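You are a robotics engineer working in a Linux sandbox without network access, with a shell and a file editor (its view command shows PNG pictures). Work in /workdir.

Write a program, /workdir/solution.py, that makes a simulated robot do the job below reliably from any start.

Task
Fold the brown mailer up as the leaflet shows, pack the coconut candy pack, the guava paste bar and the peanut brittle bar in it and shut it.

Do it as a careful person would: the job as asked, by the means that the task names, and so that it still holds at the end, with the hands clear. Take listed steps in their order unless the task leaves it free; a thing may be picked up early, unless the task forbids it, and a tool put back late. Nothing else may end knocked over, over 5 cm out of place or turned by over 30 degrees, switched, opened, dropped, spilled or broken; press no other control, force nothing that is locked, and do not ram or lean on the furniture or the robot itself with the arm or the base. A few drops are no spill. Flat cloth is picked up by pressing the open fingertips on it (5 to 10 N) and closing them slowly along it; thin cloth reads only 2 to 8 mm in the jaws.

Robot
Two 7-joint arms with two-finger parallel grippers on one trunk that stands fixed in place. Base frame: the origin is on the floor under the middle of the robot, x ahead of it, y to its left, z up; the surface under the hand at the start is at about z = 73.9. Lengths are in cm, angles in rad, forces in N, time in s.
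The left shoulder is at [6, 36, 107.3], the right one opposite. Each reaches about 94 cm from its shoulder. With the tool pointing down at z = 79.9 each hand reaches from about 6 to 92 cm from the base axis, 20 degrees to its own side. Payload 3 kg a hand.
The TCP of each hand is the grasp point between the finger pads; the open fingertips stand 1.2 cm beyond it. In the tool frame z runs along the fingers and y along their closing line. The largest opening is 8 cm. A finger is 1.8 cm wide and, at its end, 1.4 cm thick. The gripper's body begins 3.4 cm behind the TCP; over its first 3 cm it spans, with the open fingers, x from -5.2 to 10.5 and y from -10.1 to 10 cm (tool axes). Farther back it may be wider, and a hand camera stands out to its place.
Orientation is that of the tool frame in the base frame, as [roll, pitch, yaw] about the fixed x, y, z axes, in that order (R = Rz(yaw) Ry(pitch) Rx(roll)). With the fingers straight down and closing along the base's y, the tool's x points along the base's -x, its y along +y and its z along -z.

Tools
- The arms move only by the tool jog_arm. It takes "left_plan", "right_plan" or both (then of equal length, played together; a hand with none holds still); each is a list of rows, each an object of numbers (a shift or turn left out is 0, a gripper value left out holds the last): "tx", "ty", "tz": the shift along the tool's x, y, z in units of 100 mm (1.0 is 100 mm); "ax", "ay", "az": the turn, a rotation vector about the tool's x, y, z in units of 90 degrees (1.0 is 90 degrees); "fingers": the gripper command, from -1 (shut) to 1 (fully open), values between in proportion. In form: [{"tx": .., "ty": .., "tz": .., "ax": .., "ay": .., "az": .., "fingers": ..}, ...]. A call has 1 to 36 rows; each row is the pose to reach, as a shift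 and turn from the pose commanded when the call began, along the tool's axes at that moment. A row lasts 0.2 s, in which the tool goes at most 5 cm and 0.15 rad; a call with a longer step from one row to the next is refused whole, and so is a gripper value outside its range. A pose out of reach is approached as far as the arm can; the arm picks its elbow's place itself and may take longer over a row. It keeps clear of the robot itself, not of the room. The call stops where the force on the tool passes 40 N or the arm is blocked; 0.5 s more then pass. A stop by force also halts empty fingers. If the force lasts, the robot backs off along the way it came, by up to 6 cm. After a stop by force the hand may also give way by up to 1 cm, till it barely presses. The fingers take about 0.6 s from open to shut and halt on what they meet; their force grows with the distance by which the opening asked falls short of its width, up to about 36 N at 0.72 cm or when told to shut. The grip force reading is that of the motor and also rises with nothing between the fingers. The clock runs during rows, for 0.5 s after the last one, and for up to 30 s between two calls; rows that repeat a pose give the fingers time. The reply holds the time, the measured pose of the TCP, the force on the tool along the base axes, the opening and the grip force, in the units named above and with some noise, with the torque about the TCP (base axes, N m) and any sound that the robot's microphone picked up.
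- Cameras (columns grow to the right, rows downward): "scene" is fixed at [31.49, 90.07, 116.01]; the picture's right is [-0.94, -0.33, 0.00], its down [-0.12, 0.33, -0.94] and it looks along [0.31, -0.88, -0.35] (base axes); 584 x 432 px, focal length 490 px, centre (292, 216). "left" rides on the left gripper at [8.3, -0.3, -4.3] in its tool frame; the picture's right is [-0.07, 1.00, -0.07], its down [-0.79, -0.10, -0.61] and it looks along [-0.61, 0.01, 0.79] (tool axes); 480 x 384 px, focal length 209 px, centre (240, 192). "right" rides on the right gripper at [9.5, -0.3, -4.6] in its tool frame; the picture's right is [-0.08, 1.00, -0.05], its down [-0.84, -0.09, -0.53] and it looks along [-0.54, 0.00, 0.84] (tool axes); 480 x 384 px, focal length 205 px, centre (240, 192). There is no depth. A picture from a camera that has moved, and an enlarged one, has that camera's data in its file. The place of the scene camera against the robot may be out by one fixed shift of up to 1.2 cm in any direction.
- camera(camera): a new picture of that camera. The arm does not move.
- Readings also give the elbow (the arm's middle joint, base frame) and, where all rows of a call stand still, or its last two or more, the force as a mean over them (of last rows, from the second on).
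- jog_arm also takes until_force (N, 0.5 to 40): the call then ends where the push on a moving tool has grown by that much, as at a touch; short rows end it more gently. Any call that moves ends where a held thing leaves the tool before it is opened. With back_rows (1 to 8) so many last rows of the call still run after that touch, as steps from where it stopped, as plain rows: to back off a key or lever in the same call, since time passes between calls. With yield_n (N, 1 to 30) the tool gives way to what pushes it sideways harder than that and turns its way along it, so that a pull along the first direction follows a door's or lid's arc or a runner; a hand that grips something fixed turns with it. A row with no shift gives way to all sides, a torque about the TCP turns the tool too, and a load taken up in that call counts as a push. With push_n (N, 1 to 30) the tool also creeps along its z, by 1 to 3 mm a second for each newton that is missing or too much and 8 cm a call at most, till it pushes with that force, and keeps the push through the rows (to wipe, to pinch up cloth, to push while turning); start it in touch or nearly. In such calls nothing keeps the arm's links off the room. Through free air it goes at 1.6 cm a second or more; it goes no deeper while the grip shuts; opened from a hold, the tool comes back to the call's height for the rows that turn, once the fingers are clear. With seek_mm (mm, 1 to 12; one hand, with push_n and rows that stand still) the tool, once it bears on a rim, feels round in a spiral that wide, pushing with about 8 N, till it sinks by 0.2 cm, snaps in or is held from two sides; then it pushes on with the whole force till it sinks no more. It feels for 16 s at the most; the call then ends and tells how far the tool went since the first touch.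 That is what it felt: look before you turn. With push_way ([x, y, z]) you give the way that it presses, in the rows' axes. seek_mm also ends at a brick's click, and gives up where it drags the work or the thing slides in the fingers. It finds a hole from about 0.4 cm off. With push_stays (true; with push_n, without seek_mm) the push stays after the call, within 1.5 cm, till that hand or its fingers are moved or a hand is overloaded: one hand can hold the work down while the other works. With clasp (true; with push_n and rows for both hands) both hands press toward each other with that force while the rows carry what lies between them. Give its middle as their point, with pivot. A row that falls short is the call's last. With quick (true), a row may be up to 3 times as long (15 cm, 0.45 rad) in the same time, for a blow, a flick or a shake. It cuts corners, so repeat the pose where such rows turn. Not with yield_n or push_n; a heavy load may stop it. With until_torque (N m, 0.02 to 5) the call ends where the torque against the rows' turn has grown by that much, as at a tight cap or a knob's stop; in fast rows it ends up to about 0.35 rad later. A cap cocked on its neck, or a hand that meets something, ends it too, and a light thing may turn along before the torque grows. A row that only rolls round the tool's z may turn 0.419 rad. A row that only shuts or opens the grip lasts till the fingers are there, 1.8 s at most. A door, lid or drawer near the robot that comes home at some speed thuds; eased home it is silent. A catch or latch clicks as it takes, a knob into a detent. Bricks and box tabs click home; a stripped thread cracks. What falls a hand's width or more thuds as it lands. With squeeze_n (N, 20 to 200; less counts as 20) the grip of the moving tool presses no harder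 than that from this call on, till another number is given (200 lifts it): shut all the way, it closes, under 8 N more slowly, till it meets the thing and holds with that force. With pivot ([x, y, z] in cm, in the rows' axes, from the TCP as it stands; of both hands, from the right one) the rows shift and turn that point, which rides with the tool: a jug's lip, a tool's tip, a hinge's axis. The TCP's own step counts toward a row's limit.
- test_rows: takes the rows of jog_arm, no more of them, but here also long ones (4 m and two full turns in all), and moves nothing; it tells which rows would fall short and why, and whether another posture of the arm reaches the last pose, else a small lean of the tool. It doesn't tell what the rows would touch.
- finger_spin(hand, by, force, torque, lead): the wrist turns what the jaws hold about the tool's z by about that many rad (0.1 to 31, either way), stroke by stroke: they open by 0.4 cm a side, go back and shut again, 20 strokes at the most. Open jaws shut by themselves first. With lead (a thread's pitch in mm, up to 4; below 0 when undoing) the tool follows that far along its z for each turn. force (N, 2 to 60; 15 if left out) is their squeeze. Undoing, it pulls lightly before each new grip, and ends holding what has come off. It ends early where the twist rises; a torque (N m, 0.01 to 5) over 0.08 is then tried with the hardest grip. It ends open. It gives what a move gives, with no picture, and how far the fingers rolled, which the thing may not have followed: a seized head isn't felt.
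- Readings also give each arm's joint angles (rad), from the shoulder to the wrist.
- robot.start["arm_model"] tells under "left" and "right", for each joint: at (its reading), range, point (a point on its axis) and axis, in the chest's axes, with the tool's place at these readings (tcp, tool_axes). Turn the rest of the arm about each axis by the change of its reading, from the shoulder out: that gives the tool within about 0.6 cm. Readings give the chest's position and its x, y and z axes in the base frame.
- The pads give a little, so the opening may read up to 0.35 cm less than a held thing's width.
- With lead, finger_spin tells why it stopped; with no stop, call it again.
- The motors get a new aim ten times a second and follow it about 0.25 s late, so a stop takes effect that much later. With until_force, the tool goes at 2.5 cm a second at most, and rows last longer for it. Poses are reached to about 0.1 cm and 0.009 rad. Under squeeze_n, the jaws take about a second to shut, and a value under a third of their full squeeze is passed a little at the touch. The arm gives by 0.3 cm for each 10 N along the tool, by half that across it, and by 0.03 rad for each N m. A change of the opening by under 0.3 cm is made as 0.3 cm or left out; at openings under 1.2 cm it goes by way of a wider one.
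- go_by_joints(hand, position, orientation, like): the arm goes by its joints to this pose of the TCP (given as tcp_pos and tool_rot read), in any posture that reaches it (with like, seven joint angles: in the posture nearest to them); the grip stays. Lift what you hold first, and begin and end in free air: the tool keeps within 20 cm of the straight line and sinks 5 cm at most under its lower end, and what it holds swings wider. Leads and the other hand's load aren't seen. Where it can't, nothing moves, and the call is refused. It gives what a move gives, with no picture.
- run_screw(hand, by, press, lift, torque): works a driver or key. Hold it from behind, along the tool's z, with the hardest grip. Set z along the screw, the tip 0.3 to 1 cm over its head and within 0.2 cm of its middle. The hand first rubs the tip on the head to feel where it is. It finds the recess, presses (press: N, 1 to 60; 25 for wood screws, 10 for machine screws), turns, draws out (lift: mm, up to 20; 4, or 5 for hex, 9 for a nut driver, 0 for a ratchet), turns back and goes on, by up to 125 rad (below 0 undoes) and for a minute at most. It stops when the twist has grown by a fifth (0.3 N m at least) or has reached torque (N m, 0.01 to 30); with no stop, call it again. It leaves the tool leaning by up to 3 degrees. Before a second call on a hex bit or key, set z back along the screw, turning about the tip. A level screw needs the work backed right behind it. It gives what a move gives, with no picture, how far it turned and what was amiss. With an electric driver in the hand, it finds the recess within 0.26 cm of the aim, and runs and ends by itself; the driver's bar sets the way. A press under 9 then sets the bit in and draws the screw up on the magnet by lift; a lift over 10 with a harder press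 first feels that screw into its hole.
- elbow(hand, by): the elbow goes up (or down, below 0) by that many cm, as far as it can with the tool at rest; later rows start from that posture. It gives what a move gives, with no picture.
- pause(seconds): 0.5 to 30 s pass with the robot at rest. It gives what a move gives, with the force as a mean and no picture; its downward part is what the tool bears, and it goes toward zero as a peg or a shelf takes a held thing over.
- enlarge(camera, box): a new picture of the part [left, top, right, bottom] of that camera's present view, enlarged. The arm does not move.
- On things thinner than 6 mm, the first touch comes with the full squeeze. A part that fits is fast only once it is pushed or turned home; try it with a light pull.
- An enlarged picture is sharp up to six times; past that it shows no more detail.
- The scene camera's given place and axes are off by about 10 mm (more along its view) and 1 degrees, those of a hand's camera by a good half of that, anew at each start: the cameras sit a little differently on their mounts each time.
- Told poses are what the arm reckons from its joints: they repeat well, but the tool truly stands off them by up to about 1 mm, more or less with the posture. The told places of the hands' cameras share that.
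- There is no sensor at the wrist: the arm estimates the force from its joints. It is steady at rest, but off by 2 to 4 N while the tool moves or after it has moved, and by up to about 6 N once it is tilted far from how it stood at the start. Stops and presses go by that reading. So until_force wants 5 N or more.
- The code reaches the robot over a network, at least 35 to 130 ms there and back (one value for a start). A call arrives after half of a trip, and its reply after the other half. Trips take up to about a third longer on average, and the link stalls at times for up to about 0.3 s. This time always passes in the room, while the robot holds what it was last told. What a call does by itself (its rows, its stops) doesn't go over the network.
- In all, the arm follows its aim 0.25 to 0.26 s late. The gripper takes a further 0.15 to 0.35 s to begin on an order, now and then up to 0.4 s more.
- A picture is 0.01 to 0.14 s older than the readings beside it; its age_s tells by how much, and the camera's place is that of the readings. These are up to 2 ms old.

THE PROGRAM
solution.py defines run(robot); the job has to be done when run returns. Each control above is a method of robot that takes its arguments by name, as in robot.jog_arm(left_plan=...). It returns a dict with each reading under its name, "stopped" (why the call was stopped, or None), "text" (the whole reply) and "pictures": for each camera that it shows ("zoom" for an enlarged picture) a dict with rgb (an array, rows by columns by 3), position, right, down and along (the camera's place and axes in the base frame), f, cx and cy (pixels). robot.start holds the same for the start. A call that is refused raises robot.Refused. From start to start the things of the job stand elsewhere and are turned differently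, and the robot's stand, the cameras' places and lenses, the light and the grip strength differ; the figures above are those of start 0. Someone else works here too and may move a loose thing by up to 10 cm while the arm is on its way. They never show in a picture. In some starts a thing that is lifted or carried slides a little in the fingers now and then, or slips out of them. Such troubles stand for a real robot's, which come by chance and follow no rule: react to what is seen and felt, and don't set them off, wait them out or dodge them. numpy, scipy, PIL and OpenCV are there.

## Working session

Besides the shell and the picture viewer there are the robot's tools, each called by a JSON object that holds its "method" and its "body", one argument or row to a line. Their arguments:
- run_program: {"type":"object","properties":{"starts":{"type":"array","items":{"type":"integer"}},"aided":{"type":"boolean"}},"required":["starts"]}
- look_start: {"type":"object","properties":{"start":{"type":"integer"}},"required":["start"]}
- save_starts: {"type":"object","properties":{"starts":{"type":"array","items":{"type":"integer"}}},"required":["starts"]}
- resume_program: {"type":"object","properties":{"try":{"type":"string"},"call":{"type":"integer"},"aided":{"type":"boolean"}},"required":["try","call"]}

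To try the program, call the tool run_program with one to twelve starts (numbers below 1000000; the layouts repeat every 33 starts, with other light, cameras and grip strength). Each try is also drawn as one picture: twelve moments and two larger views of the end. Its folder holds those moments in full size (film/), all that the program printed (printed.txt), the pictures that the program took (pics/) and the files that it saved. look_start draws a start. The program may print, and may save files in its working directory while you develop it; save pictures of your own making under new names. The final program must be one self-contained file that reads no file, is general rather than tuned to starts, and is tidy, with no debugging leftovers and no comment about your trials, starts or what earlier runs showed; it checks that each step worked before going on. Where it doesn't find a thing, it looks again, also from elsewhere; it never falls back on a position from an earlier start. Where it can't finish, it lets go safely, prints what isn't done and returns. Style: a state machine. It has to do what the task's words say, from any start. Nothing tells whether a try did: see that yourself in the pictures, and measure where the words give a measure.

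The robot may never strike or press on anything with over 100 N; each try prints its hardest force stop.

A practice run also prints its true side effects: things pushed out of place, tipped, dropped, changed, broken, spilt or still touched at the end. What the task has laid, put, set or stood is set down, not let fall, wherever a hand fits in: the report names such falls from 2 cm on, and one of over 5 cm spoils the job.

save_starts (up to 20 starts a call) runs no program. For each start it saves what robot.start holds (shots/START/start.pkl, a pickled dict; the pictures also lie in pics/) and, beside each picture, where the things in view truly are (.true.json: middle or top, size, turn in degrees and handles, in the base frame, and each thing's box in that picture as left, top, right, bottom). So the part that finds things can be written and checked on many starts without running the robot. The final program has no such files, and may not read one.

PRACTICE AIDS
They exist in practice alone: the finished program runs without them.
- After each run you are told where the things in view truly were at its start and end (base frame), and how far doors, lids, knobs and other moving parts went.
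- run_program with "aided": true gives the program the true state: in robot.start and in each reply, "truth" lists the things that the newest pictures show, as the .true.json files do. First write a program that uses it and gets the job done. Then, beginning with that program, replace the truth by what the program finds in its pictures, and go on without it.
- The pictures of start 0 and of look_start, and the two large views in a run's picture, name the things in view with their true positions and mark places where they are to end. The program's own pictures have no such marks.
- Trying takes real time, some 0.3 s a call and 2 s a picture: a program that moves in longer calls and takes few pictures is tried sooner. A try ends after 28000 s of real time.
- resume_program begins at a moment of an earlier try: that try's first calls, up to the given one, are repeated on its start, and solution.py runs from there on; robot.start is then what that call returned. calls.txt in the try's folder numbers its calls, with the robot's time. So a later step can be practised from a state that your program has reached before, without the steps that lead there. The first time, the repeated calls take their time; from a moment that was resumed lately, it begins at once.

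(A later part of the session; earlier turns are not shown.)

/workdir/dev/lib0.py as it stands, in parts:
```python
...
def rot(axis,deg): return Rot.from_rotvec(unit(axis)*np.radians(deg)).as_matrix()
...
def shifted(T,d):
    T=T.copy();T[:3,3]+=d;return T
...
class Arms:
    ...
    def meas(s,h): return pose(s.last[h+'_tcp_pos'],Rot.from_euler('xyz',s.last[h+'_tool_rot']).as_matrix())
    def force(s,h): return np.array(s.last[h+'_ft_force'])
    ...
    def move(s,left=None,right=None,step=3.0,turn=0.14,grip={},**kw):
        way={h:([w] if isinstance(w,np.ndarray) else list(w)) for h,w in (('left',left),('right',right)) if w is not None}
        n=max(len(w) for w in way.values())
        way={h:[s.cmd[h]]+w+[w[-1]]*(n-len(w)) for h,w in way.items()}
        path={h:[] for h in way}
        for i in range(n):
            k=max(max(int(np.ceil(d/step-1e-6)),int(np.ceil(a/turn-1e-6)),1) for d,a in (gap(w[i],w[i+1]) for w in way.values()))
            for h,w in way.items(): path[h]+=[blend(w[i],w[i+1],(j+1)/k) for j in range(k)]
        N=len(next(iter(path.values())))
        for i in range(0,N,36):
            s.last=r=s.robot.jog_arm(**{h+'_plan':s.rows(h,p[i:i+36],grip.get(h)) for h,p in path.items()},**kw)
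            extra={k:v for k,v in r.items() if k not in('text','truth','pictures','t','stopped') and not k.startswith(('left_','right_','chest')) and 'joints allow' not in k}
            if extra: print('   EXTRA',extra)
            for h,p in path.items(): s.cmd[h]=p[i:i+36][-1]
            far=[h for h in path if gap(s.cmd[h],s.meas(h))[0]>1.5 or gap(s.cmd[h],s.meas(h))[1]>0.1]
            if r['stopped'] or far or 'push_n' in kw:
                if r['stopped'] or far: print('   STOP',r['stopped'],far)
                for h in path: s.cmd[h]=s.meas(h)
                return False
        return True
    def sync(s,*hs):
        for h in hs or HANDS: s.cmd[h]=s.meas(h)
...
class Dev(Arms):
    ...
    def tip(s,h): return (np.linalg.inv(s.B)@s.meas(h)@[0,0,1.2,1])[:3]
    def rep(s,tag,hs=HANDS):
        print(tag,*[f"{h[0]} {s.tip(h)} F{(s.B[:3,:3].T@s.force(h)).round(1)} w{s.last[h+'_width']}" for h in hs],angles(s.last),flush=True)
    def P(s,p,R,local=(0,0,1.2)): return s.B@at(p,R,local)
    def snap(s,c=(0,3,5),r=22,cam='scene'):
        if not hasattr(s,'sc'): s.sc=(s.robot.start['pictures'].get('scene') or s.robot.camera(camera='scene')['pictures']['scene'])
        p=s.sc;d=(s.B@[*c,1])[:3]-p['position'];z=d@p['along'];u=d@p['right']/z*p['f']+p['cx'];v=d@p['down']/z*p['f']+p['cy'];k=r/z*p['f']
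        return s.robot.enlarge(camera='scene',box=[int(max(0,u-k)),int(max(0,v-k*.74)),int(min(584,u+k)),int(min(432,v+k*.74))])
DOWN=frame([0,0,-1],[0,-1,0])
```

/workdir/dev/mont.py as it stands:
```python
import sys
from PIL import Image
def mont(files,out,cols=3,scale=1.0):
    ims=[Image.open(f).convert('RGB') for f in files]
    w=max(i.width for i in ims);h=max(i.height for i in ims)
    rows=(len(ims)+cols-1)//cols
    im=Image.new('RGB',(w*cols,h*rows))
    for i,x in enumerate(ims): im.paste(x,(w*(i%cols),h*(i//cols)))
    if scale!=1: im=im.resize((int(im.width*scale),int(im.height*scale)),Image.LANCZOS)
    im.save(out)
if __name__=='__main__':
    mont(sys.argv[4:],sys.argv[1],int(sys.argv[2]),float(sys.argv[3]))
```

{"method": "run_program", "body": {
  "starts": [27],
  "aided": true
}}

```text
start 27: the program ran to its end; ended at 35 s after 33 calls; force stops 0; side effects: sweets box is still touched; sweets box left side is still touched; sweets box left inner is still touched; picture: runs/006_start27/film.png
truly, at the start (base frame, cm): brown mailer middle [54.0, 7.5, 73.2], turned -94.0 degrees; coconut candy pack middle [69.5, -26.6, 73.9]; brown mailer inside top [54.4, 7.5, 73.3], turned -94.0 degrees; guava paste bar middle [42.5, 33.2, 73.9], turned -142.0 degrees; peanut brittle bar middle [48.9, -25.9, 73.9], turned 79.0 degrees; brown mailer left outer wall middle [55.0, 21.1, 73.2], turned to -0.0 degrees (shut 90.0, open 0.0); brown mailer left wall top middle [55.3, 25.2, 73.2], turned to 0.0 degrees (shut 90.0, open 0.0); brown mailer left front ear middle [45.6, 20.2, 73.2], turned to -0.0 degrees (shut 90.0, open 0.0); brown mailer left back ear middle [64.1, 18.9, 73.2], turned to 0.0 degrees (shut 90.0, open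 0.0); brown mailer left inner wall middle [55.6, 29.2, 73.2], turned to 0.0 degrees (shut 90.0, open 0.0); brown mailer front wall middle [44.7, 8.2, 73.2], turned to 0.0 degrees (shut 90.0, open 0.0); brown mailer back wall middle [63.4, 6.9, 73.2], turned to -0.0 degrees (shut 90.0, open 0.0); brown mailer left lid wing middle [73.4, 17.7, 73.2], turned to 0.0 degrees (shut 90.0, open 0.0); brown mailer lid middle [72.6, 6.2, 73.2], turned to -0.0 degrees (shut 90.0, open 0.0); brown mailer right inner wall middle [52.5, -14.1, 73.2], turned to 0.0 degrees (shut 90.0, open 0.0); brown mailer right outer wall middle [53.1, -6.0, 73.2], turned to -0.0 degrees (shut 90.0, open 0.0)
truly, at the end (base frame, cm): brown mailer middle [54.5, 7.5, 73.2], turned -93.0 degrees; coconut candy pack middle [69.5, -26.6, 73.9]; brown mailer inside top [54.9, 7.4, 73.3], turned -93.0 degrees; guava paste bar middle [42.5, 33.2, 73.9], turned -142.0 degrees; peanut brittle bar middle [48.9, -25.9, 73.9], turned 79.0 degrees; brown mailer left outer wall middle [55.3, 21.1, 73.2], turned to -0.0 degrees (shut 90.0, open 0.0); brown mailer left wall top middle [55.5, 25.1, 73.2], turned to -0.2 degrees (shut 90.0, open 0.0); brown mailer left inner wall middle [55.7, 29.1, 73.2], turned to 0.2 degrees (shut 90.0, open 0.0); brown mailer front wall middle [45.2, 8.0, 73.2], turned to 1.0 degrees (shut 90.0, open 0.0); brown mailer right front ear middle [44.6, -4.0, 73.2], turned to -0.0 degrees (shut 90.0, open 0.0); brown mailer left front ear middle [45.9, 20.0, 73.3], turned to 0.5 degrees (shut 90.0, open 0.0); brown mailer left back ear middle [64.4, 19.0, 73.2], turned to 0.7 degrees (shut 90.0, open 0.0); brown mailer right outer wall middle [53.8, -6.1, 73.2], turned to 0.2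 degrees (shut 90.0, open 0.0); brown mailer right wall top middle [53.6, -10.2, 73.2], turned to -0.1 degrees (shut 90.0, open 0.0); brown mailer back wall middle [63.9, 7.0, 73.2], turned to 0.0 degrees (shut 90.0, open 0.0); brown mailer left lid wing middle [73.7, 17.9, 73.2], turned to 0.6 degrees (shut 90.0, open 0.0)
truly, parts that move: brown mailer left outer wall turns from 90 (shut) to 0 (open) degrees: -0 at the start, -0 to 0.1 on the way, -0 at the end; brown mailer left wall top turns from 90 (shut) to 0 (open) degrees: 0 at the start, -0.2 to 0 on the way, -0.2 at the end; brown mailer left front ear turns from 90 (shut) to 0 (open) degrees: -0 at the start, -0 to 0.5 on the way, 0.5 at the end; brown mailer left back ear turns from 90 (shut) to 0 (open) degrees: 0 at the start, 0 to 0.7 on the way, 0.7 at the end; brown mailer left inner wall turns from 90 (shut) to 0 (open) degrees: 0 at the start, 0 to 0.2 on the way, 0.2 at the end; brown mailer front wall turns from 90 (shut) to 0 (open) degrees: 0 at the start, 0 to 2.1 on the way, 1 at the end; brown mailer back wall turns from 90 (shut) to 0 (open) degrees: -0 at the start, -0 to -0 on the way, 0 at the end; brown mailer left lid wing turns from 90 (shut) to 0 (open) degrees: 0 at the start, 0 to 0.6 on the way, 0.6 at the end
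.1, 7.5, 73.2] yaw -94.0 tilt 0
y -13.8 r [  5.99 -13.89   0.07] F[ 0.9 -4.2  0.7] w0.0  | [54.1, 7.5, 73.2] yaw -94.0 tilt 0
y -13.6 r [  6.02 -13.76   0.07] F[ 0.8 -4.6  1.4] w0.0  | [54.2, 7.5, 73.2] yaw -94.0 tilt 0
y -13.4 r [  6.03 -13.61   0.07] F[-0.4 -4.3  2. ] w0.0  | [54.4, 7.5, 73.2] yaw -93.0 tilt 0
y -13.2 r [  6.02 -13.44   0.05] F[-0.7 -5.7  0.6] w0.0  | [54.5, 7.5, 73.2] yaw -93.0 tilt 0
a 3 r [  6.03 -13.41   0.34] F[-1.7 -4.6 -1.7] w0.0 FW=2 | [54.5, 7.5, 73.2] yaw -93.0 tilt 0
a 6 r [  6.01 -13.19   0.88] F[-2.8  0.3 -0.8] w0.0 FW=1 LBE=1 | [54.5, 7.5, 73.2] yaw -93.0 tilt 0
a 10 r [  5.96 -13.11   1.25] F[-0.8  0.1 -1.5] w0.0 FW=1 LBE=1 | [54.5, 7.5, 73.2] yaw -93.0 tilt 0
a 15 r [  5.97 -13.02   1.83] F[-1.6 -0.1 -0.2] w0.0 FW=1 LBE=1 | [54.5, 7.5, 73.2] yaw -93.0 tilt 0
a 20 r [  5.97 -12.83   2.42] F[-2.6  0.  -0.9] w0.0 FW=1 LBE=1 | [54.5, 7.5, 73.2] yaw -93.0 tilt 0
a 30 r [  5.97 -12.37   3.4 ] F[-0.3 -0.1 -1.7] w0.0 FW=1 LBE=1 | [54.5, 7.5, 73.2] yaw -93.0 tilt 0
a 40 r [  5.99 -11.7    4.38] F[-1.  -1.2  0.2] w0.0 FW=1 LBE=1 | [54.5, 7.5, 73.2] yaw -93.0 tilt 0
a 50 r [  5.96 -10.79   4.94] F[-1.1 -0.7 -1. ] w0.0 FW=1 LBE=1 | [54.5, 7.5, 73.2] yaw -93.0 tilt 0
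a 40 r [  6.04 -11.51   4.17] F[-1.6  2.6 -0.3] w0.0 FW=1 LBE=1 | [54.5, 7.5, 73.2] yaw -93.0 tilt 0
a 30 r [  5.94 -12.2    3.21] F[-0.4  1.   0.3] w0.0 FW=1 LBE=1 | [54.5, 7.5, 73.2] yaw -93.0 tilt 0
a 45 r [  6.01 -11.24   4.59] F[-1.6  1.2 -1.4] w0.0 FW=1 LBE=1 | [54.5, 7.5, 73.2] yaw -93.0 tilt 0
a 60 r [ 5.98 -9.9   5.58] F[-0.4  0.1 -1.3] w0.0 FW=1 LBE=1 | [54.5, 7.5, 73.2] yaw -93.0 tilt 0
a 50 r [  5.95 -10.85   4.88] F[-0.5  1.5  0.6] w0.0 FW=1 LBE=1 | [54.5, 7.5, 73.2] yaw -93.0 tilt 0
a 40 r [  6.03 -11.61   4.16] F[-1.5  2.1  1.8] w0.0 FW=1 LBE=1 | [54.5, 7.5, 73.2] yaw -93.0 tilt 0
a 60 r [ 6.02 -9.93  5.58] F[-0.3  0.9 -0.4] w0.0 FW=1 LBE=1 | [54.5, 7.5, 73.2] yaw -93.0 tilt 0
a 75 r [ 5.96 -8.4   6.21] F[-0.7 -1.3 -0.7] w0.0 FW=1 LBE=1 | [54.5, 7.5, 73.2] yaw -93.0 tilt 0
a 90 r [ 6.01 -6.76  6.42] F[-1.1 -1.5 -0.8] w0.0 FW=1 LBE=1 | [54.5, 7.5, 73.2] yaw -93.0 tilt 0
a 80 r [ 6.   -7.85  6.34] F[-1.5  1.3 -1.3] w0.0 FW=1 LBE=1 | [54.5, 7.5, 73.2] yaw -93.0 tilt 0
a 70 r [ 5.99 -8.89  6.03] F[-0.8  1.8 -2. ] w0.0 FW=1 LBE=1 | [54.5, 7.5, 73.2] yaw -93.0 tilt 0
a 60 r [ 6.01 -9.89  5.52] F[-2.7  0.8 -1.3] w0.0 FW=1 LBE=1 | [54.5, 7.5, 73.2] yaw -93.0 tilt 0
a 50 r [  5.99 -10.8    4.98] F[-1.4  1.3 -0.5] w0.0 FW=1 LBE=1 | [54.5, 7.5, 73.2] yaw -93.0 tilt 0
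```

```bash
cd /workdir && cat >> dev/lib0.py <<'E'
import builtins
_log=open('log.txt','w')
def print(*a,**k): builtins.print(*a,file=_log,flush=True)
E
cat > dev/e3.py <<'E'
def run(robot):
    A=Dev(robot);A.B[2,3]+=0.05;P=A.P
    A.move(right=P([24,12,4],DOWN),grip={'right':0})
    out=[]
    for ax,angs in (([1,0,0],(-45,-30,-20,-12,-6,0,6,12,20)),([0,1,0],(-20,-12,-6,-3,3,6,12,20))):
      for a in angs:
        R=rot(ax,a)@DOWN
        A.move(right=P([24,12,1.5],R))
        A.move(right=P([24,12,0.3+1.0*abs(np.sin(np.radians(a)))],R))
        A.move(right=[A.cmd['right']]*3,push_n=6,push_way=list(map(float,A.cmd['right'][:3,:3].T@[0,0,-1])))
        M=np.linalg.inv(A.B)@A.meas('right');n=-M[2,:3]
        print(ax,a,'n',n.round(3),'h',round(M[2,3],3),'rel tip',round(A.tip('right')[2],3),A.force('right'))
        A.move(right=shifted(A.cmd['right'],[0,0,1]))
    A.move(right=P([24,12,8],DOWN)); 
    robot.enlarge(camera='right',box=[90,270,200,360])
    A.snap((24,12,10),6)
    R=rot([1,0,0],3.5)@rot([0,0,1],90)@DOWN   # camera to the right
    def Q(y,z): 
        s=np.sign(R[1,1]); return P([8,y,z],R,local=(0,-4*s,1.2))
    A.move(left=P([-15,0,3],DOWN),right=Q(-14,3),grip={'left':8,'right':8})
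    A.move(left=P([-15,0,0.8],DOWN))
    A.move(left=[A.cmd['left']]*5,push_n=25,push_stays=True);A.rep('press')
    z0=0.1
    A.move(right=Q(-14,z0+.3));A.move(right=Q(-14,z0));A.rep('lvl',['right'])
    for y in (-13.1,-12.9,-12.7):
        A.move(right=Q(y,z0));A.rep(f'y {y:.1f}',['right'])
    A.snap((8,-10,3),8)
    L=-5.65-y
    for a in (3,6,10,15,20,30):
        t=np.radians(a)
        A.move(right=Q(-5.65-L*np.cos(t),z0+L*np.sin(t)),step=.3);A.rep(f'a {a}',['right'])
    A.snap((8,-10,3),8)
    A.move(right=shifted(A.cmd['right'],[-2,0,1]));A.rep('let go',['right'])
    A.last=robot.pause(seconds=5);A.rep('later')
E
cat dev/lib0.py dev/e3.py > solution.py
```

```text
(no output)
```

{"method": "run_program", "body": {
  "starts": [27],
  "aided": true
}}

```text
start 27: the program ran to its end; ended at 94 s after 90 calls; force stops 0; side effects: sweets box is still touched; sweets box left side is still touched; sweets box left inner is still touched; picture: runs/007_start27/film.png
truly, at the start (base frame, cm): brown mailer middle [54.0, 7.5, 73.2], turned -94.0 degrees; coconut candy pack middle [69.5, -26.6, 73.9]; brown mailer inside top [54.4, 7.5, 73.3], turned -94.0 degrees; guava paste bar middle [42.5, 33.2, 73.9], turned -142.0 degrees; peanut brittle bar middle [48.9, -25.9, 73.9], turned 79.0 degrees; brown mailer left outer wall middle [55.0, 21.1, 73.2], turned to -0.0 degrees (shut 90.0, open 0.0); brown mailer left wall top middle [55.3, 25.2, 73.2], turned to 0.0 degrees (shut 90.0, open 0.0); brown mailer left front ear middle [45.6, 20.2, 73.2], turned to -0.0 degrees (shut 90.0, open 0.0); brown mailer left back ear middle [64.1, 18.9, 73.2], turned to 0.0 degrees (shut 90.0, open 0.0); brown mailer left inner wall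 middle [55.6, 29.2, 73.2], turned to 0.0 degrees (shut 90.0, open 0.0); brown mailer front wall middle [44.7, 8.2, 73.2], turned to 0.0 degrees (shut 90.0, open 0.0); brown mailer back wall middle [63.4, 6.9, 73.2], turned to -0.0 degrees (shut 90.0, open 0.0); brown mailer left lid wing middle [73.4, 17.7, 73.2], turned to 0.0 degrees (shut 90.0, open 0.0); brown mailer lid middle [72.6, 6.2, 73.2], turned to -0.0 degrees (shut 90.0, open 0.0); brown mailer right inner wall middle [52.5, -14.1, 73.2], turned to 0.0 degrees (shut 90.0, open 0.0); brown mailer right outer wall middle [53.1, -6.0, 73.2], turned to -0.0 degrees (shut 90.0, open 0.0)
truly, at the end (base frame, cm): brown mailer middle [54.3, 7.5, 73.2], turned -93.0 degrees; coconut candy pack middle [69.5, -26.6, 73.9]; brown mailer inside top [54.7, 7.5, 73.3], turned -93.0 degrees; guava paste bar middle [42.5, 33.2, 73.9], turned -142.0 degrees; brown mailer left outer wall middle [55.2, 21.1, 73.2], turned to -0.0 degrees (shut 90.0, open 0.0); brown mailer left wall top middle [55.4, 25.1, 73.2], turned to -0.1 degrees (shut 90.0, open 0.0); brown mailer left inner wall middle [55.6, 29.1, 73.2], turned to 0.1 degrees (shut 90.0, open 0.0); brown mailer right front ear middle [44.4, -4.0, 73.2], turned to -0.0 degrees (shut 90.0, open 0.0); brown mailer left front ear middle [45.8, 20.0, 73.3], turned to 1.0 degrees (shut 90.0, open 0.0); brown mailer left back ear middle [64.3, 18.9, 73.2], turned to 1.2 degrees (shut 90.0, open 0.0); brown mailer front wall middle [45.0, 8.0, 73.2], turned to 1.1 degrees (shut 90.0, open 0.0); brown mailer right outer wall middle [53.5, -6.1, 73.2], turned to 0.0 degrees (shut 90.0, open 0.0); brown mailer right wall top middle [53.3, -10.2, 73.2], turned to -0.0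 degrees (shut 90.0, open 0.0); brown mailer back wall middle [63.7, 6.9, 73.2], turned to -0.0 degrees (shut 90.0, open 0.0); brown mailer right inner wall middle [53.0, -14.2, 73.2], turned to -0.0 degrees (shut 90.0, open 0.0); brown mailer left lid wing middle [73.6, 17.8, 73.2], turned to 1.0 degrees (shut 90.0, open 0.0)
truly, parts that move: brown mailer left outer wall turns from 90 (shut) to 0 (open) degrees: -0 at the start, -0 to 0.6 on the way, -0 at the end; brown mailer left wall top turns from 90 (shut) to 0 (open) degrees: 0 at the start, -0.2 to 0 on the way, -0.1 at the end; brown mailer left front ear turns from 90 (shut) to 0 (open) degrees: -0 at the start, -0 to 1 on the way, 1 at the end; brown mailer left back ear turns from 90 (shut) to 0 (open) degrees: 0 at the start, 0 to 1.2 on the way, 1.2 at the end; brown mailer left inner wall turns from 90 (shut) to 0 (open) degrees: 0 at the start, 0 to 0.2 on the way, 0.1 at the end; brown mailer front wall turns from 90 (shut) to 0 (open) degrees: 0 at the start, 0 to 1.8 on the way, 1.1 at the end; brown mailer back wall turns from 90 (shut) to 0 (open) degrees: -0 at the start, -0 to -0 on the way, -0 at the end; brown mailer left lid wing turns from 90 (shut) to 0 (open) degrees: 0 at the start, 0 to 1 on the way, 1 at the end
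```

```bash
cd /workdir && cat > dev/last.sh <<'E'
#!/bin/bash
# usage: last.sh [cols] [scale]
d=$(ls -d /workdir/runs/*/ | sort -V | tail -1); echo $d; cat $d/log.txt
ls $d/pics/*_zoom.png >/dev/null 2>&1 && python3 /workdir/dev/mont.py /workdir/tmp/a.png ${1:-3} ${2:-0.8} $d/pics/*_zoom.png
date
E
chmod +x dev/last.sh; bash dev/last.sh
```

```text
/workdir/runs/007_start27/
[1, 0, 0] -45 n [-0.71  0.    0.71] h 1.45 rel tip 0.6 [0.  0.8 4.7]
[1, 0, 0] -30 n [-0.5   0.    0.86] h 1.47 rel tip 0.433 [0.1 0.4 1.8]
[1, 0, 0] -20 n [-0.34 -0.    0.94] h 1.41 rel tip 0.282 [-0.4  1.1  3.3]
[1, 0, 0] -12 n [-0.21 -0.    0.98] h 1.34 rel tip 0.167 [-2.7  0.7  7.3]
[1, 0, 0] -6 n [-0.1   0.    0.99] h 1.3 rel tip 0.106 [-2.  -1.1  7. ]
[1, 0, 0] 0 n [-0. -0.  1.] h 1.19 rel tip -0.01 [-1.7  0.9  6.8]
[1, 0, 0] 6 n [ 0.1  -0.    0.99] h 1.28 rel tip 0.087 [-0.2 -0.2  6.2]
[1, 0, 0] 12 n [0.21 0.   0.98] h 1.36 rel tip 0.186 [-1.9  1.9  7.5]
[1, 0, 0] 20 n [0.34 0.   0.94] h 1.42 rel tip 0.293 [-1.1  0.8  5.8]
[0, 1, 0] -20 n [-0.    0.34  0.94] h 1.58 rel tip 0.452 [-0.9  1.1  6.2]
[0, 1, 0] -12 n [-0.    0.2   0.98] h 1.43 rel tip 0.255 [-2.8  0.6  6.3]
[0, 1, 0] -6 n [0.   0.11 0.99] h 1.34 rel tip 0.147 [-1.2  0.1  6.6]
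[0, 1, 0] -3 n [0.   0.05 1.  ] h 1.26 rel tip 0.062 [-1.7 -0.3  7.3]
[0, 1, 0] 3 n [-0.   -0.05  1.  ] h 1.25 rel tip 0.051 [-1.6  0.1  6.1]
[0, 1, 0] 6 n [-0.   -0.11  0.99] h 1.31 rel tip 0.117 [-1.9 -0.3  6.6]
[0, 1, 0] 12 n [ 0.   -0.21  0.98] h 1.44 rel tip 0.266 [-1.2 -0.3  5.8]
[0, 1, 0] 20 n [-0.   -0.34  0.94] h 1.58 rel tip 0.453 [-2.4 -1.4  6.5]
press l [-15.03   0.08   0.31] F[-4.  -7.1 24. ] w8.01 r [  8.07 -10.05   2.94] F[-1.9  2.5 -1.6] w8.01  | [54.1, 7.5, 73.2] yaw -94.0 tilt 0
lvl r [  8.08 -10.03   0.28] F[-0.3 -0.   6.4] w7.98  | [54.1, 7.5, 73.2] yaw -94.0 tilt 0
y -13.1 r [ 8.07 -9.29  0.26] F[-1.1 -4.1  6.7] w8.01  | [54.1, 7.5, 73.2] yaw -94.0 tilt 0
y -12.9 r [ 8.05 -9.23  0.27] F[-0.9 -6.8  6.6] w8.01  | [54.1, 7.5, 73.2] yaw -94.0 tilt 0
y -12.7 r [ 8.05 -9.05  0.26] F[ 0.6 -8.1  6.8] w8.01  | [54.1, 7.5, 73.2] yaw -94.0 tilt 0
a 3 r [ 8.16 -8.77  0.32] F[ 0.4 -3.3  0.8] w8.01  | [54.3, 7.5, 73.2] yaw -94.0 tilt 0
a 6 r [ 8.15 -8.78  0.75] F[-0.1 -1.2 -0.3] w8.01 FW=2 | [54.3, 7.5, 73.3] yaw -94.0 tilt 1
a 10 r [ 8.03 -8.6   1.25] F[-2.3  1.3 -0.5] w8.01 FW=1 LBE=1 LFE=1 | [54.3, 7.5, 73.2] yaw -93.0 tilt 0
a 15 r [ 8.06 -8.5   1.89] F[-0.1  1.3 -1.2] w8.01 FW=1 LBE=1 LFE=1 | [54.3, 7.5, 73.2] yaw -93.0 tilt 0
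a 20 r [ 8.06 -8.34  2.44] F[-1.  -0.2 -0.3] w8.01 FW=1 LBE=1 LFE=1 | [54.3, 7.5, 73.2] yaw -93.0 tilt 0
a 30 r [ 8.12 -7.87  3.57] F[-1.2  1.  -1.1] w8.01 FW=1 LBE=1 LFE=1 | [54.3, 7.5, 73.2] yaw -93.0 tilt 0
let go r [ 8.24 -9.78  4.56] F[-0.5  0.7 -0.3] w8.01 FW=1 LBE=1 LFE=1 | [54.3, 7.5, 73.2] yaw -93.0 tilt 0
later l [-15.01   0.2    0.31] F[-2.9 -3.8 25.1] w8.01 r [ 8.26 -9.83  4.59] F[-1.1  0.4  0.1] w8.01 FW=1 LBE=1 LFE=1 | [54.3, 7.5, 73.2] yaw -93.0 tilt 0
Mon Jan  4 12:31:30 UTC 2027
```

View /workdir/tmp/a.png

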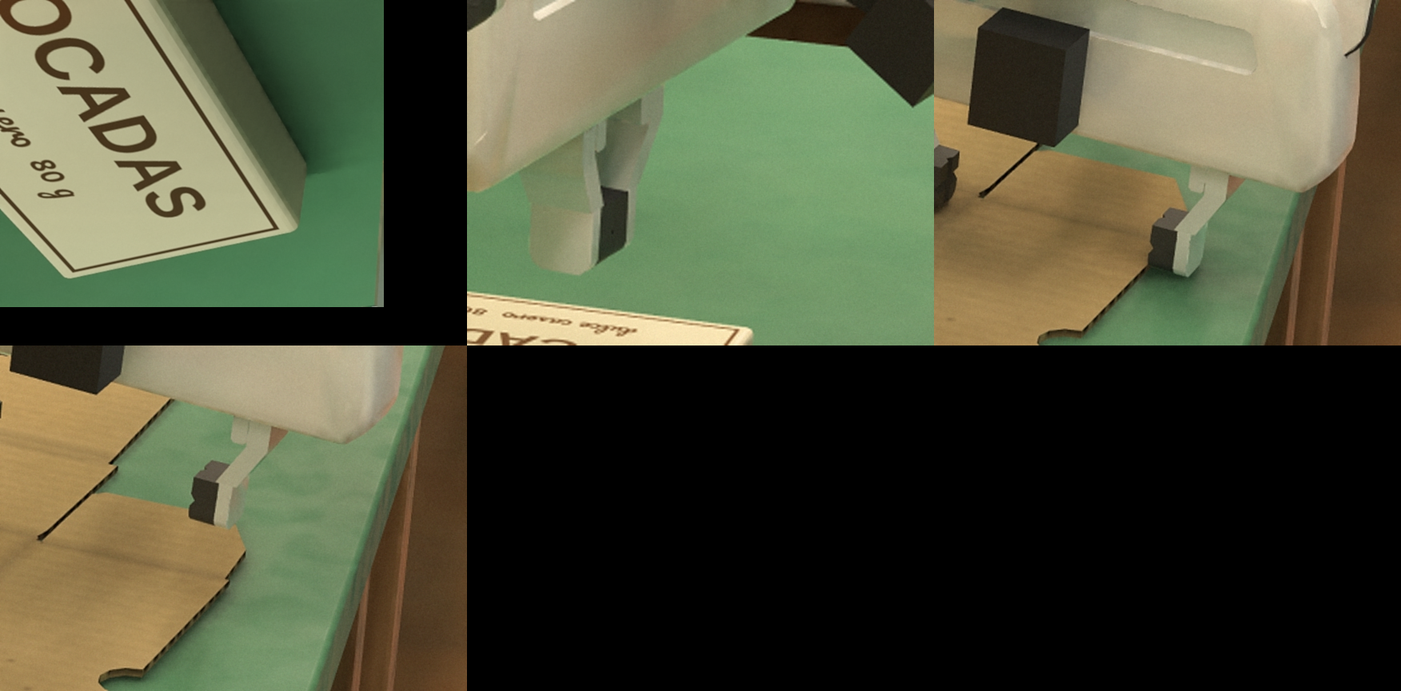

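```bash
cd /workdir && cat > dev/e4.py <<'E'
def run(robot):
    A=Dev(robot);A.B[2,3]+=0.05;P=A.P
    RH=rot([0,1,0],-10)@rot([1,0,0],-12)@rot([0,0,1],-179)@DOWN
    A.move(left=P([-5,3,15],rot([0,0,1],-90)@DOWN),grip={'left':0})
    A.move(left=P([3,3,3],RH));A.rep('l')
    A.move(left=P([3,3,1],RH))
    A.move(left=[A.cmd['left']]*5,push_n=25,push_stays=True,push_way=list(map(float,A.cmd['left'][:3,:3].T@[0,0,-1])));A.rep('press')
    z0=0.06
    A.move(right=P([3,-14.8,6],DOWN),grip={'right':0})
    A.move(right=P([3,-14.8,z0+.3],DOWN))
    A.move(right=P([3,-14.8,z0],DOWN));A.rep('lvl',['right'])
    for y in (-14,-13.85,-13.7):
        A.move(right=P([3,y,z0],DOWN));A.rep(f'y {y:.1f}',['right'])
    L=-5.65-(y+0.9)
    for a in (3,6,10,15,20,30,40):
        t=np.radians(a)
        A.move(right=P([3,-5.65-L*np.cos(t)-0.9-.15*np.sin(t),z0+L*np.sin(t)],DOWN),step=.3);A.rep(f'a {a}',['right'])
    A.snap((3,-5,13),30)
    def arc(a,L=6.3):
        t=np.radians(a);return P([3,-5.65-L*np.cos(t)-0.9-.15,z0+L*np.sin(t)],DOWN)
    for a in (50,40,30,20,45,60,50,40,30,60,75,90,80,70,60,50,40):
        A.move(right=arc(a),step=.6);A.rep(f'a {a}',['right'])
    A.snap((3,-10,3),12)
E
cat dev/lib0.py dev/e4.py > solution.py
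```

```text
(no output)
```

{"method": "run_program", "body": {
  "starts": [27],
  "aided": true
}}

```text
start 27: the program ran to its end; ended at 37 s after 36 calls; force stops 0; side effects: sweets box is still touched; picture: runs/008_start27/film.png
truly, at the start (base frame, cm): brown mailer middle [54.0, 7.5, 73.2], turned -94.0 degrees; coconut candy pack middle [69.5, -26.6, 73.9]; brown mailer inside top [54.4, 7.5, 73.3], turned -94.0 degrees; guava paste bar middle [42.5, 33.2, 73.9], turned -142.0 degrees; peanut brittle bar middle [48.9, -25.9, 73.9], turned 79.0 degrees; brown mailer left outer wall middle [55.0, 21.1, 73.2], turned to -0.0 degrees (shut 90.0, open 0.0); brown mailer left wall top middle [55.3, 25.2, 73.2], turned to 0.0 degrees (shut 90.0, open 0.0); brown mailer left front ear middle [45.6, 20.2, 73.2], turned to -0.0 degrees (shut 90.0, open 0.0); brown mailer left back ear middle [64.1, 18.9, 73.2], turned to 0.0 degrees (shut 90.0, open 0.0); brown mailer left inner wall middle [55.6, 29.2, 73.2], turned to 0.0 degrees (shut 90.0, open 0.0); brown mailer front wall middle [44.7, 8.2, 73.2], turned to 0.0 degrees (shut 90.0, open 0.0); brown mailer back wall middle [63.4, 6.9, 73.2], turned to -0.0 degrees (shut 90.0, open 0.0); brown mailer left lid wing middle [73.4, 17.7, 73.2], turned to 0.0 degrees (shut 90.0, open 0.0); brown mailer lid middle [72.6, 6.2, 73.2], turned to -0.0 degrees (shut 90.0, open 0.0); brown mailer right inner wall middle [52.5, -14.1, 73.2], turned to 0.0 degrees (shut 90.0, open 0.0); brown mailer right outer wall middle [53.1, -6.0, 73.2], turned to -0.0 degrees (shut 90.0, open 0.0)
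truly, at the end (base frame, cm): brown mailer middle [54.2, 7.4, 73.2], turned -94.0 degrees; coconut candy pack middle [69.5, -26.6, 73.9]; brown mailer inside top [54.6, 7.4, 73.3], turned -94.0 degrees; guava paste bar middle [42.5, 33.2, 73.9], turned -142.0 degrees; peanut brittle bar middle [48.9, -25.9, 73.9], turned 79.0 degrees; brown mailer back wall middle [63.6, 6.8, 73.2], turned to 0.0 degrees (shut 90.0, open 0.0); brown mailer right back ear middle [62.6, -5.2, 73.2], turned to 0.0 degrees (shut 90.0, open 0.0); brown mailer right outer wall middle [53.2, -6.1, 73.2], turned to 0.0 degrees (shut 90.0, open 0.0); brown mailer front wall middle [44.8, 8.1, 73.2], turned to 0.0 degrees (shut 90.0, open 0.0); brown mailer right wall top middle [53.0, -10.2, 73.2], turned to -0.0 degrees (shut 90.0, open 0.0); brown mailer right front ear middle [44.1, -3.9, 73.2], turned to 0.0 degrees (shut 90.0, open 0.0); brown mailer lid middle [72.8, 6.2, 73.2], turned to -0.0 degrees (shut 90.0, open 0.0); brown mailer left back ear middle [64.2, 18.8, 73.2], turned to 0.0 degrees (shut 90.0, open 0.0); brown mailer left outer wall middle [55.1, 21.0, 73.2], turned to 0.0 degrees (shut 90.0, open 0.0); brown mailer right lid wing middle [71.9, -5.3, 73.2], turned to 0.0 degrees (shut 90.0, open 0.0); brown mailer right inner wall middle [52.7, -14.2, 73.2], turned to -0.0 degrees (shut 90.0, open 0.0)
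truly, parts that move: brown mailer left outer wall turns from 90 (shut) to 0 (open) degrees: -0 at the start, -0 to -0 on the way, 0 at the end; brown mailer left wall top turns from 90 (shut) to 0 (open) degrees: 0 at the start, 0 to 0 on the way, 0 at the end; brown mailer left front ear turns from 90 (shut) to 0 (open) degrees: -0 at the start, -0 to -0 on the way, -0 at the end; brown mailer left back ear turns from 90 (shut) to 0 (open) degrees: 0 at the start, 0 to 0 on the way, 0 at the end; brown mailer left inner wall turns from 90 (shut) to 0 (open) degrees: 0 at the start, 0 to 0 on the way, 0 at the end; brown mailer front wall turns from 90 (shut) to 0 (open) degrees: 0 at the start, 0 to 0 on the way, 0 at the end; brown mailer back wall turns from 90 (shut) to 0 (open) degrees: -0 at the start, -0 to -0 on the way, 0 at the end; brown mailer left lid wing turns from 90 (shut) to 0 (open) degrees: 0 at the start, 0 to 0 on the way, 0 at the end
```

```bash
cd /workdir && bash dev/last.sh
```

```text
/workdir/runs/008_start27/
l l [3.01 2.95 2.97] F[-1.8  1.5  1.2] w0.0 r [29.98 12.37 30.47] F[-1.3  0.5  0.8] w8.01  | [54.0, 7.5, 73.2] yaw -94.0 tilt 0
press l [3.02 3.08 0.48] F[-4.4 -6.4 25.4] w0.0 r [29.96 12.32 30.5 ] F[-1.3  0.5  0.6] w8.01  | [54.1, 7.5, 73.2] yaw -94.0 tilt 0
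   EXTRA {'right hand out of reach, approached as far as the arm can': 'row 9 (row 9: the arm would meet the other arm; short by 2.8 cm and 0.0 rad)'}
   STOP None ['right']
   EXTRA {'right hand out of reach, approached as far as the arm can': 'row 1 (row 1: the arm would meet the other arm; short by 2.9 cm and 0.0 rad)'}
   STOP None ['right']
   EXTRA {'right hand out of reach, approached as far as the arm can': 'row 1 (row 1: the arm would meet the other arm; short by 2.9 cm and 0.0 rad)'}
   STOP None ['right']
lvl r [16.51 -1.14 18.26] F[-1.9  0.2  0.5] w0.0  | [54.1, 7.5, 73.2] yaw -94.0 tilt 0
   EXTRA {'right hand out of reach, approached as far as the arm can': 'row 1 (row 1: the arm would meet the other arm; short by 2.9 cm and 0.0 rad)'}
   STOP None ['right']
y -14.0 r [16.51 -1.14 18.26] F[-1.9  0.2  0.4] w0.0  | [54.1, 7.5, 73.2] yaw -94.0 tilt 0
   EXTRA {'right hand out of reach, approached as far as the arm can': 'row 1 (row 1: the arm would meet the other arm; short by 2.9 cm and 0.0 rad)'}
   STOP None ['right']
y -13.8 r [16.51 -1.14 18.26] F[-1.9  0.2  0.5] w0.0  | [54.1, 7.5, 73.2] yaw -94.0 tilt 0
   EXTRA {'right hand out of reach, approached as far as the arm can': 'row 1 (row 1: the arm would meet the other arm; short by 2.9 cm and 0.0 rad)'}
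   STOP None ['right']
y -13.7 r [16.51 -1.14 18.26] F[-1.9  0.3  0.5] w0.0  | [54.2, 7.5, 73.2] yaw -94.0 tilt 0
   EXTRA {'right hand out of reach, approached as far as the arm can': 'row 2 (row 2: the arm would meet the other arm; short by 0.5 cm and 0.0 rad)'}
   STOP None ['right']
a 3 r [16.42 -1.27 18.18] F[-2.4  0.2  1. ] w0.0  | [54.2, 7.5, 73.2] yaw -94.0 tilt 0
   EXTRA {'right hand out of reach, approached as far as the arm can': 'row 2 (row 2: the arm would meet the other arm; short by 0.6 cm and 0.0 rad)'}
   STOP None ['right']
a 6 r [16.42 -1.27 18.18] F[-2.4  0.2  0.9] w0.0  | [54.2, 7.5, 73.2] yaw -94.0 tilt 0
   EXTRA {'right hand out of reach, approached as far as the arm can': 'row 2 (row 2: the arm would meet the other arm; short by 0.6 cm and 0.0 rad)'}
   STOP None ['right']
a 10 r [16.43 -1.27 18.18] F[-2.3  0.2  0.9] w0.0  | [54.2, 7.5, 73.2] yaw -94.0 tilt 0
   EXTRA {'right hand out of reach, approached as far as the arm can': 'row 2 (row 2: the arm would meet the other arm; short by 0.6 cm and 0.0 rad)'}
   STOP None ['right']
a 15 r [16.43 -1.26 18.18] F[-2.3  0.2  0.9] w0.0  | [54.2, 7.5, 73.2] yaw -94.0 tilt 0
   EXTRA {'right hand out of reach, approached as far as the arm can': 'row 2 (row 2: the arm would meet the other arm; short by 0.6 cm and 0.0 rad)'}
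   STOP None ['right']
a 20 r [16.43 -1.26 18.18] F[-2.3  0.2  0.9] w0.0  | [54.2, 7.5, 73.2] yaw -94.0 tilt 0
   EXTRA {'right hand out of reach, approached as far as the arm can': 'row 2 (row 2: the arm would meet the other arm; short by 0.6 cm and 0.0 rad)'}
   STOP None ['right']
a 30 r [16.43 -1.26 18.18] F[-2.4  0.2  0.9] w0.0  | [54.2, 7.5, 73.2] yaw -94.0 tilt 0
   EXTRA {'right hand out of reach, approached as far as the arm can': 'row 2 (row 2: the arm would meet the other arm; short by 0.6 cm and 0.0 rad)'}
   STOP None ['right']
a 40 r [16.43 -1.26 18.18] F[-2.3  0.2  1. ] w0.0  | [54.2, 7.5, 73.2] yaw -94.0 tilt 0
   EXTRA {'right hand out of reach, approached as far as the arm can': 'row 1 (row 1: the arm would meet the other arm; short by 0.6 cm and 0.0 rad)'}
   STOP None ['right']
a 50 r [16.43 -1.26 18.18] F[-2.3  0.2  0.9] w0.0  | [54.2, 7.5, 73.2] yaw -94.0 tilt 0
   EXTRA {'right hand out of reach, approached as far as the arm can': 'row 1 (row 1: the arm would meet the other arm; short by 0.6 cm and 0.0 rad)'}
   STOP None ['right']
a 40 r [16.43 -1.26 18.18] F[-2.4  0.2  0.8] w0.0  | [54.2, 7.5, 73.2] yaw -94.0 tilt 0
   EXTRA {'right hand out of reach, approached as far as the arm can': 'row 1 (row 1: the arm would meet the other arm; short by 0.6 cm and 0.0 rad)'}
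   STOP None ['right']
a 30 r [16.43 -1.26 18.18] F[-2.4  0.2  0.9] w0.0  | [54.2, 7.5, 73.2] yaw -94.0 tilt 0
   EXTRA {'right hand out of reach, approached as far as the arm can': 'row 1 (row 1: the arm would meet the other arm; short by 0.6 cm and 0.0 rad)'}
   STOP None ['right']
a 20 r [16.43 -1.27 18.18] F[-2.4  0.2  0.8] w0.0  | [54.2, 7.5, 73.2] yaw -94.0 tilt 0
   EXTRA {'right hand out of reach, approached as far as the arm can': 'row 1 (row 1: the arm would meet the other arm; short by 0.6 cm and 0.0 rad)'}
   STOP None ['right']
a 45 r [16.43 -1.26 18.18] F[-2.3  0.2  0.9] w0.0  | [54.2, 7.5, 73.2] yaw -94.0 tilt 0
   EXTRA {'right hand out of reach, approached as far as the arm can': 'row 1 (row 1: the arm would meet the other arm; short by 0.6 cm and 0.0 rad)'}
   STOP None ['right']
a 60 r [16.43 -1.26 18.18] F[-2.3  0.2  0.9] w0.0  | [54.2, 7.5, 73.2] yaw -94.0 tilt 0
   EXTRA {'right hand out of reach, approached as far as the arm can': 'row 1 (row 1: the arm would meet the other arm; short by 0.6 cm and 0.0 rad)'}
   STOP None ['right']
a 50 r [16.43 -1.26 18.18] F[-2.3  0.2  0.9] w0.0  | [54.2, 7.5, 73.2] yaw -94.0 tilt 0
   EXTRA {'right hand out of reach, approached as far as the arm can': 'row 1 (row 1: the arm would meet the other arm; short by 0.6 cm and 0.0 rad)'}
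   STOP None ['right']
a 40 r [16.43 -1.26 18.18] F[-2.4  0.2  0.9] w0.0  | [54.2, 7.5, 73.2] yaw -94.0 tilt 0
   EXTRA {'right hand out of reach, approached as far as the arm can': 'row 1 (row 1: the arm would meet the other arm; short by 0.6 cm and 0.0 rad)'}
   STOP None ['right']
a 30 r [16.43 -1.26 18.18] F[-2.3  0.2  0.9] w0.0  | [54.2, 7.5, 73.2] yaw -94.0 tilt 0
   EXTRA {'right hand out of reach, approached as far as the arm can': 'row 1 (row 1: the arm would meet the other arm; short by 0.6 cm and 0.0 rad)'}
   STOP None ['right']
a 60 r [16.43 -1.26 18.18] F[-2.3  0.2  0.9] w0.0  | [54.2, 7.5, 73.2] yaw -94.0 tilt 0
   EXTRA {'right hand out of reach, approached as far as the arm can': 'row 1 (row 1: the arm would meet the other arm; short by 0.6 cm and 0.0 rad)'}
   STOP None ['right']
a 75 r [16.43 -1.26 18.18] F[-2.4  0.1  0.8] w0.0  | [54.2, 7.5, 73.2] yaw -94.0 tilt 0
   EXTRA {'right hand out of reach, approached as far as the arm can': 'row 1 (row 1: the arm would meet the other arm; short by 0.6 cm and 0.0 rad)'}
   STOP None ['right']
a 90 r [16.43 -1.26 18.18] F[-2.3  0.2  0.9] w0.0  | [54.2, 7.4, 73.2] yaw -94.0 tilt 0
   EXTRA {'right hand out of reach, approached as far as the arm can': 'row 1 (row 1: the arm would meet the other arm; short by 0.6 cm and 0.0 rad)'}
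   STOP None ['right']
a 80 r [16.43 -1.26 18.18] F[-2.4  0.2  0.9] w0.0  | [54.2, 7.4, 73.2] yaw -94.0 tilt 0
   EXTRA {'right hand out of reach, approached as far as the arm can': 'row 1 (row 1: the arm would meet the other arm; short by 0.6 cm and 0.0 rad)'}
   STOP None ['right']
a 70 r [16.43 -1.26 18.18] F[-2.3  0.2  0.9] w0.0  | [54.2, 7.4, 73.2] yaw -94.0 tilt 0
   EXTRA {'right hand out of reach, approached as far as the arm can': 'row 1 (row 1: the arm would meet the other arm; short by 0.6 cm and 0.0 rad)'}
   STOP None ['right']
a 60 r [16.43 -1.26 18.18] F[-2.3  0.2  0.9] w0.0  | [54.2, 7.4, 73.2] yaw -94.0 tilt 0
   EXTRA {'right hand out of reach, approached as far as the arm can': 'row 1 (row 1: the arm would meet the other arm; short by 0.6 cm and 0.0 rad)'}
   STOP None ['right']
a 50 r [16.43 -1.26 18.18] F[-2.3  0.2  0.9] w0.0  | [54.2, 7.4, 73.2] yaw -94.0 tilt 0
   EXTRA {'right hand out of reach, approached as far as the arm can': 'row 1 (row 1: the arm would meet the other arm; short by 0.6 cm and 0.0 rad)'}
   STOP None ['right']
a 40 r [16.43 -1.26 18.18] F[-2.3  0.2  0.9] w0.0  | [54.2, 7.4, 73.2] yaw -94.0 tilt 0
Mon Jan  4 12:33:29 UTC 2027
```

View /workdir/tmp/a.png

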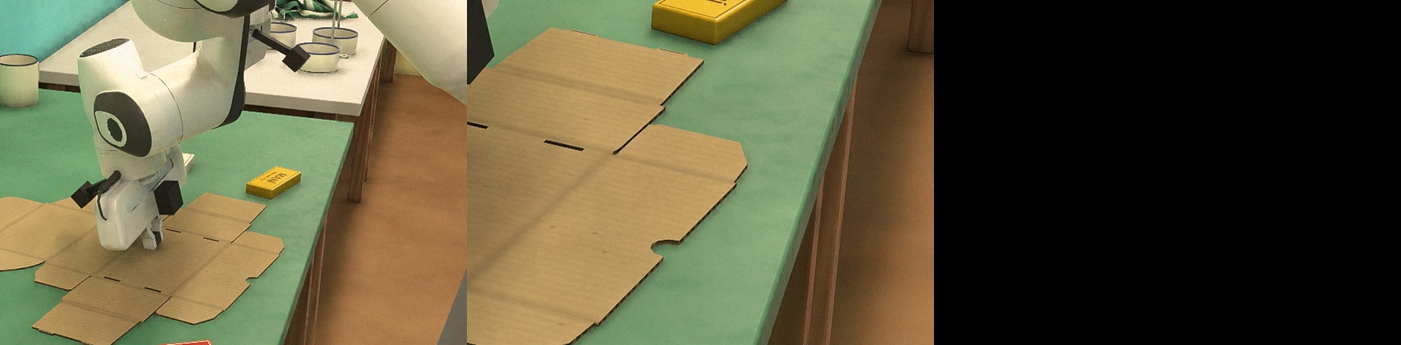

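```bash
cd /workdir && python3 - <<'E'
s=open('dev/lib0.py').read()
s=s.replace("""print('   STOP',r['stopped'],far)
""","""
                    print('   STOP',r['stopped'],far)
                    if 'until_force' not in kw and 'push_n' not in kw: raise RuntimeError('stopped')
""")
open('dev/lib0.py','w').write(s)
s=open('dev/e4.py').read()
s=s.replace("    A.move(right=P([3,-14.8,6],DOWN),grip={'right':0})\n","")
s=s.replace("    A.move(left=P([-5,3,15],rot([0,0,1],-90)@DOWN),grip={'left':0})\n","    A.move(left=[P([-15,3,15],rot([0,0,1],-90)@DOWN),P([-15,3,10],RH)],grip={'left':0})\n    A.move(right=[P([25,-14.8,12],DOWN),P([3,-14.8,3],DOWN)],grip={'right':0})\n")
s=s.replace("    def arc(a,L","    A.move(left=[P([3,3,3],RH),P([0,14,3],RH)]);A.sync('left');A.rep('free',['right']);A.move(left=P([0,14,1],RH));A.move(left=[A.cmd['left']]*5,push_n=15,push_stays=True)\n    def arc(a,L").replace("(3,6,10,15,20,30,40)","(3,6,10,15,20,30)").replace("(50,40,30,20,45","(30,20,10,30,45")
open('dev/e4.py','w').write(s)
E
cat dev/lib0.py dev/e4.py > solution.py
```

```text
(no output)
```

{"method": "run_program", "body": {
  "starts": [27],
  "aided": true
}}

```text
start 27: the program crashed; ended at 23 s after 14 calls; force stops 0; side effects: sweets box is still touched; sweets box front is still touched; picture: runs/009_start27/film.png
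truly, at the start (base frame, cm): brown mailer middle [54.0, 7.5, 73.2], turned -94.0 degrees; coconut candy pack middle [69.5, -26.6, 73.9]; brown mailer inside top [54.4, 7.5, 73.3], turned -94.0 degrees; guava paste bar middle [42.5, 33.2, 73.9], turned -142.0 degrees; peanut brittle bar middle [48.9, -25.9, 73.9], turned 79.0 degrees; brown mailer left outer wall middle [55.0, 21.1, 73.2], turned to -0.0 degrees (shut 90.0, open 0.0); brown mailer left wall top middle [55.3, 25.2, 73.2], turned to 0.0 degrees (shut 90.0, open 0.0); brown mailer left front ear middle [45.6, 20.2, 73.2], turned to -0.0 degrees (shut 90.0, open 0.0); brown mailer left back ear middle [64.1, 18.9, 73.2], turned to 0.0 degrees (shut 90.0, open 0.0); brown mailer left inner wall middle [55.6, 29.2, 73.2], turned to 0.0 degrees (shut 90.0, open 0.0); brown mailer front wall middle [44.7, 8.2, 73.2], turned to 0.0 degrees (shut 90.0, open 0.0); brown mailer back wall middle [63.4, 6.9, 73.2], turned to -0.0 degrees (shut 90.0, open 0.0); brown mailer left lid wing middle [73.4, 17.7, 73.2], turned to 0.0 degrees (shut 90.0, open 0.0); brown mailer lid middle [72.6, 6.2, 73.2], turned to -0.0 degrees (shut 90.0, open 0.0); brown mailer right inner wall middle [52.5, -14.1, 73.2], turned to 0.0 degrees (shut 90.0, open 0.0); brown mailer right outer wall middle [53.1, -6.0, 73.2], turned to -0.0 degrees (shut 90.0, open 0.0)
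truly, at the end (base frame, cm): brown mailer middle [54.2, 7.5, 73.2], turned -94.0 degrees; coconut candy pack middle [69.5, -26.6, 73.9]; brown mailer inside top [54.6, 7.4, 73.3], turned -94.0 degrees; guava paste bar middle [42.5, 33.2, 73.9], turned -142.0 degrees; brown mailer front wall middle [44.9, 8.1, 73.2], turned to 0.7 degrees (shut 90.0, open 0.0); brown mailer back wall middle [63.6, 6.8, 73.2], turned to 0.0 degrees (shut 90.0, open 0.0); brown mailer right front ear middle [44.2, -3.9, 73.2], turned to 0.0 degrees (shut 90.0, open 0.0); brown mailer right back ear middle [62.6, -5.2, 73.2], turned to 0.0 degrees (shut 90.0, open 0.0); brown mailer right outer wall middle [53.3, -6.1, 73.2], turned to 0.0 degrees (shut 90.0, open 0.0); brown mailer right wall top middle [53.0, -10.2, 73.2], turned to -0.0 degrees (shut 90.0, open 0.0); brown mailer left front ear middle [45.8, 20.1, 73.2], turned to 0.0 degrees (shut 90.0, open 0.0); brown mailer lid middle [72.8, 6.2, 73.2], turned to -0.0 degrees (shut 90.0, open 0.0); brown mailer left back ear middle [64.3, 18.8, 73.2], turned to 0.0 degrees (shut 90.0, open 0.0); brown mailer left outer wall middle [55.1, 21.0, 73.2], turned to 0.0 degrees (shut 90.0, open 0.0); brown mailer right lid wing middle [72.0, -5.3, 73.2], turned to 0.0 degrees (shut 90.0, open 0.0); brown mailer right inner wall middle [52.7, -14.2, 73.2], turned to -0.0 degrees (shut 90.0, open 0.0)
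truly, parts that move: brown mailer left outer wall turns from 90 (shut) to 0 (open) degrees: -0 at the start, -0 to -0 on the way, 0 at the end; brown mailer left wall top turns from 90 (shut) to 0 (open) degrees: 0 at the start, 0 to 0 on the way, 0 at the end; brown mailer left front ear turns from 90 (shut) to 0 (open) degrees: -0 at the start, -0 to -0 on the way, 0 at the end; brown mailer left back ear turns from 90 (shut) to 0 (open) degrees: 0 at the start, 0 to 0 on the way, 0 at the end; brown mailer left inner wall turns from 90 (shut) to 0 (open) degrees: 0 at the start, 0 to 0 on the way, 0 at the end; brown mailer front wall turns from 90 (shut) to 0 (open) degrees: 0 at the start, 0 to 0.7 on the way, 0.7 at the end; brown mailer back wall turns from 90 (shut) to 0 (open) degrees: -0 at the start, -0 to -0 on the way, 0 at the end; brown mailer left lid wing turns from 90 (shut) to 0 (open) degrees: 0 at the start, 0 to 0 on the way, 0 at the end
Traceback (most recent call last):
  File "solution.py", line 100, in run
    A.move(right=P([3,-5.65-L*np.cos(t)-0.9-.15*np.sin(t),z0+L*np.sin(t)],DOWN),step=.3);A.rep(f'a {a}',['right'])
    ~~~~~~^^^^^^^^^^^^^^^^^^^^^^^^^^^^^^^^^^^^^^^^^^^^^^^^^^^^^^^^^^^^^^^^^^^^^^^^^^^^^^
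  File "solution.py", line 53, in move
    if 'until_force' not in kw and 'push_n' not in kw: raise RuntimeError('stopped')
                                                       ^^^^^^^^^^^^^^^^^^^^^^^^^^^^^
RuntimeError: stopped
```

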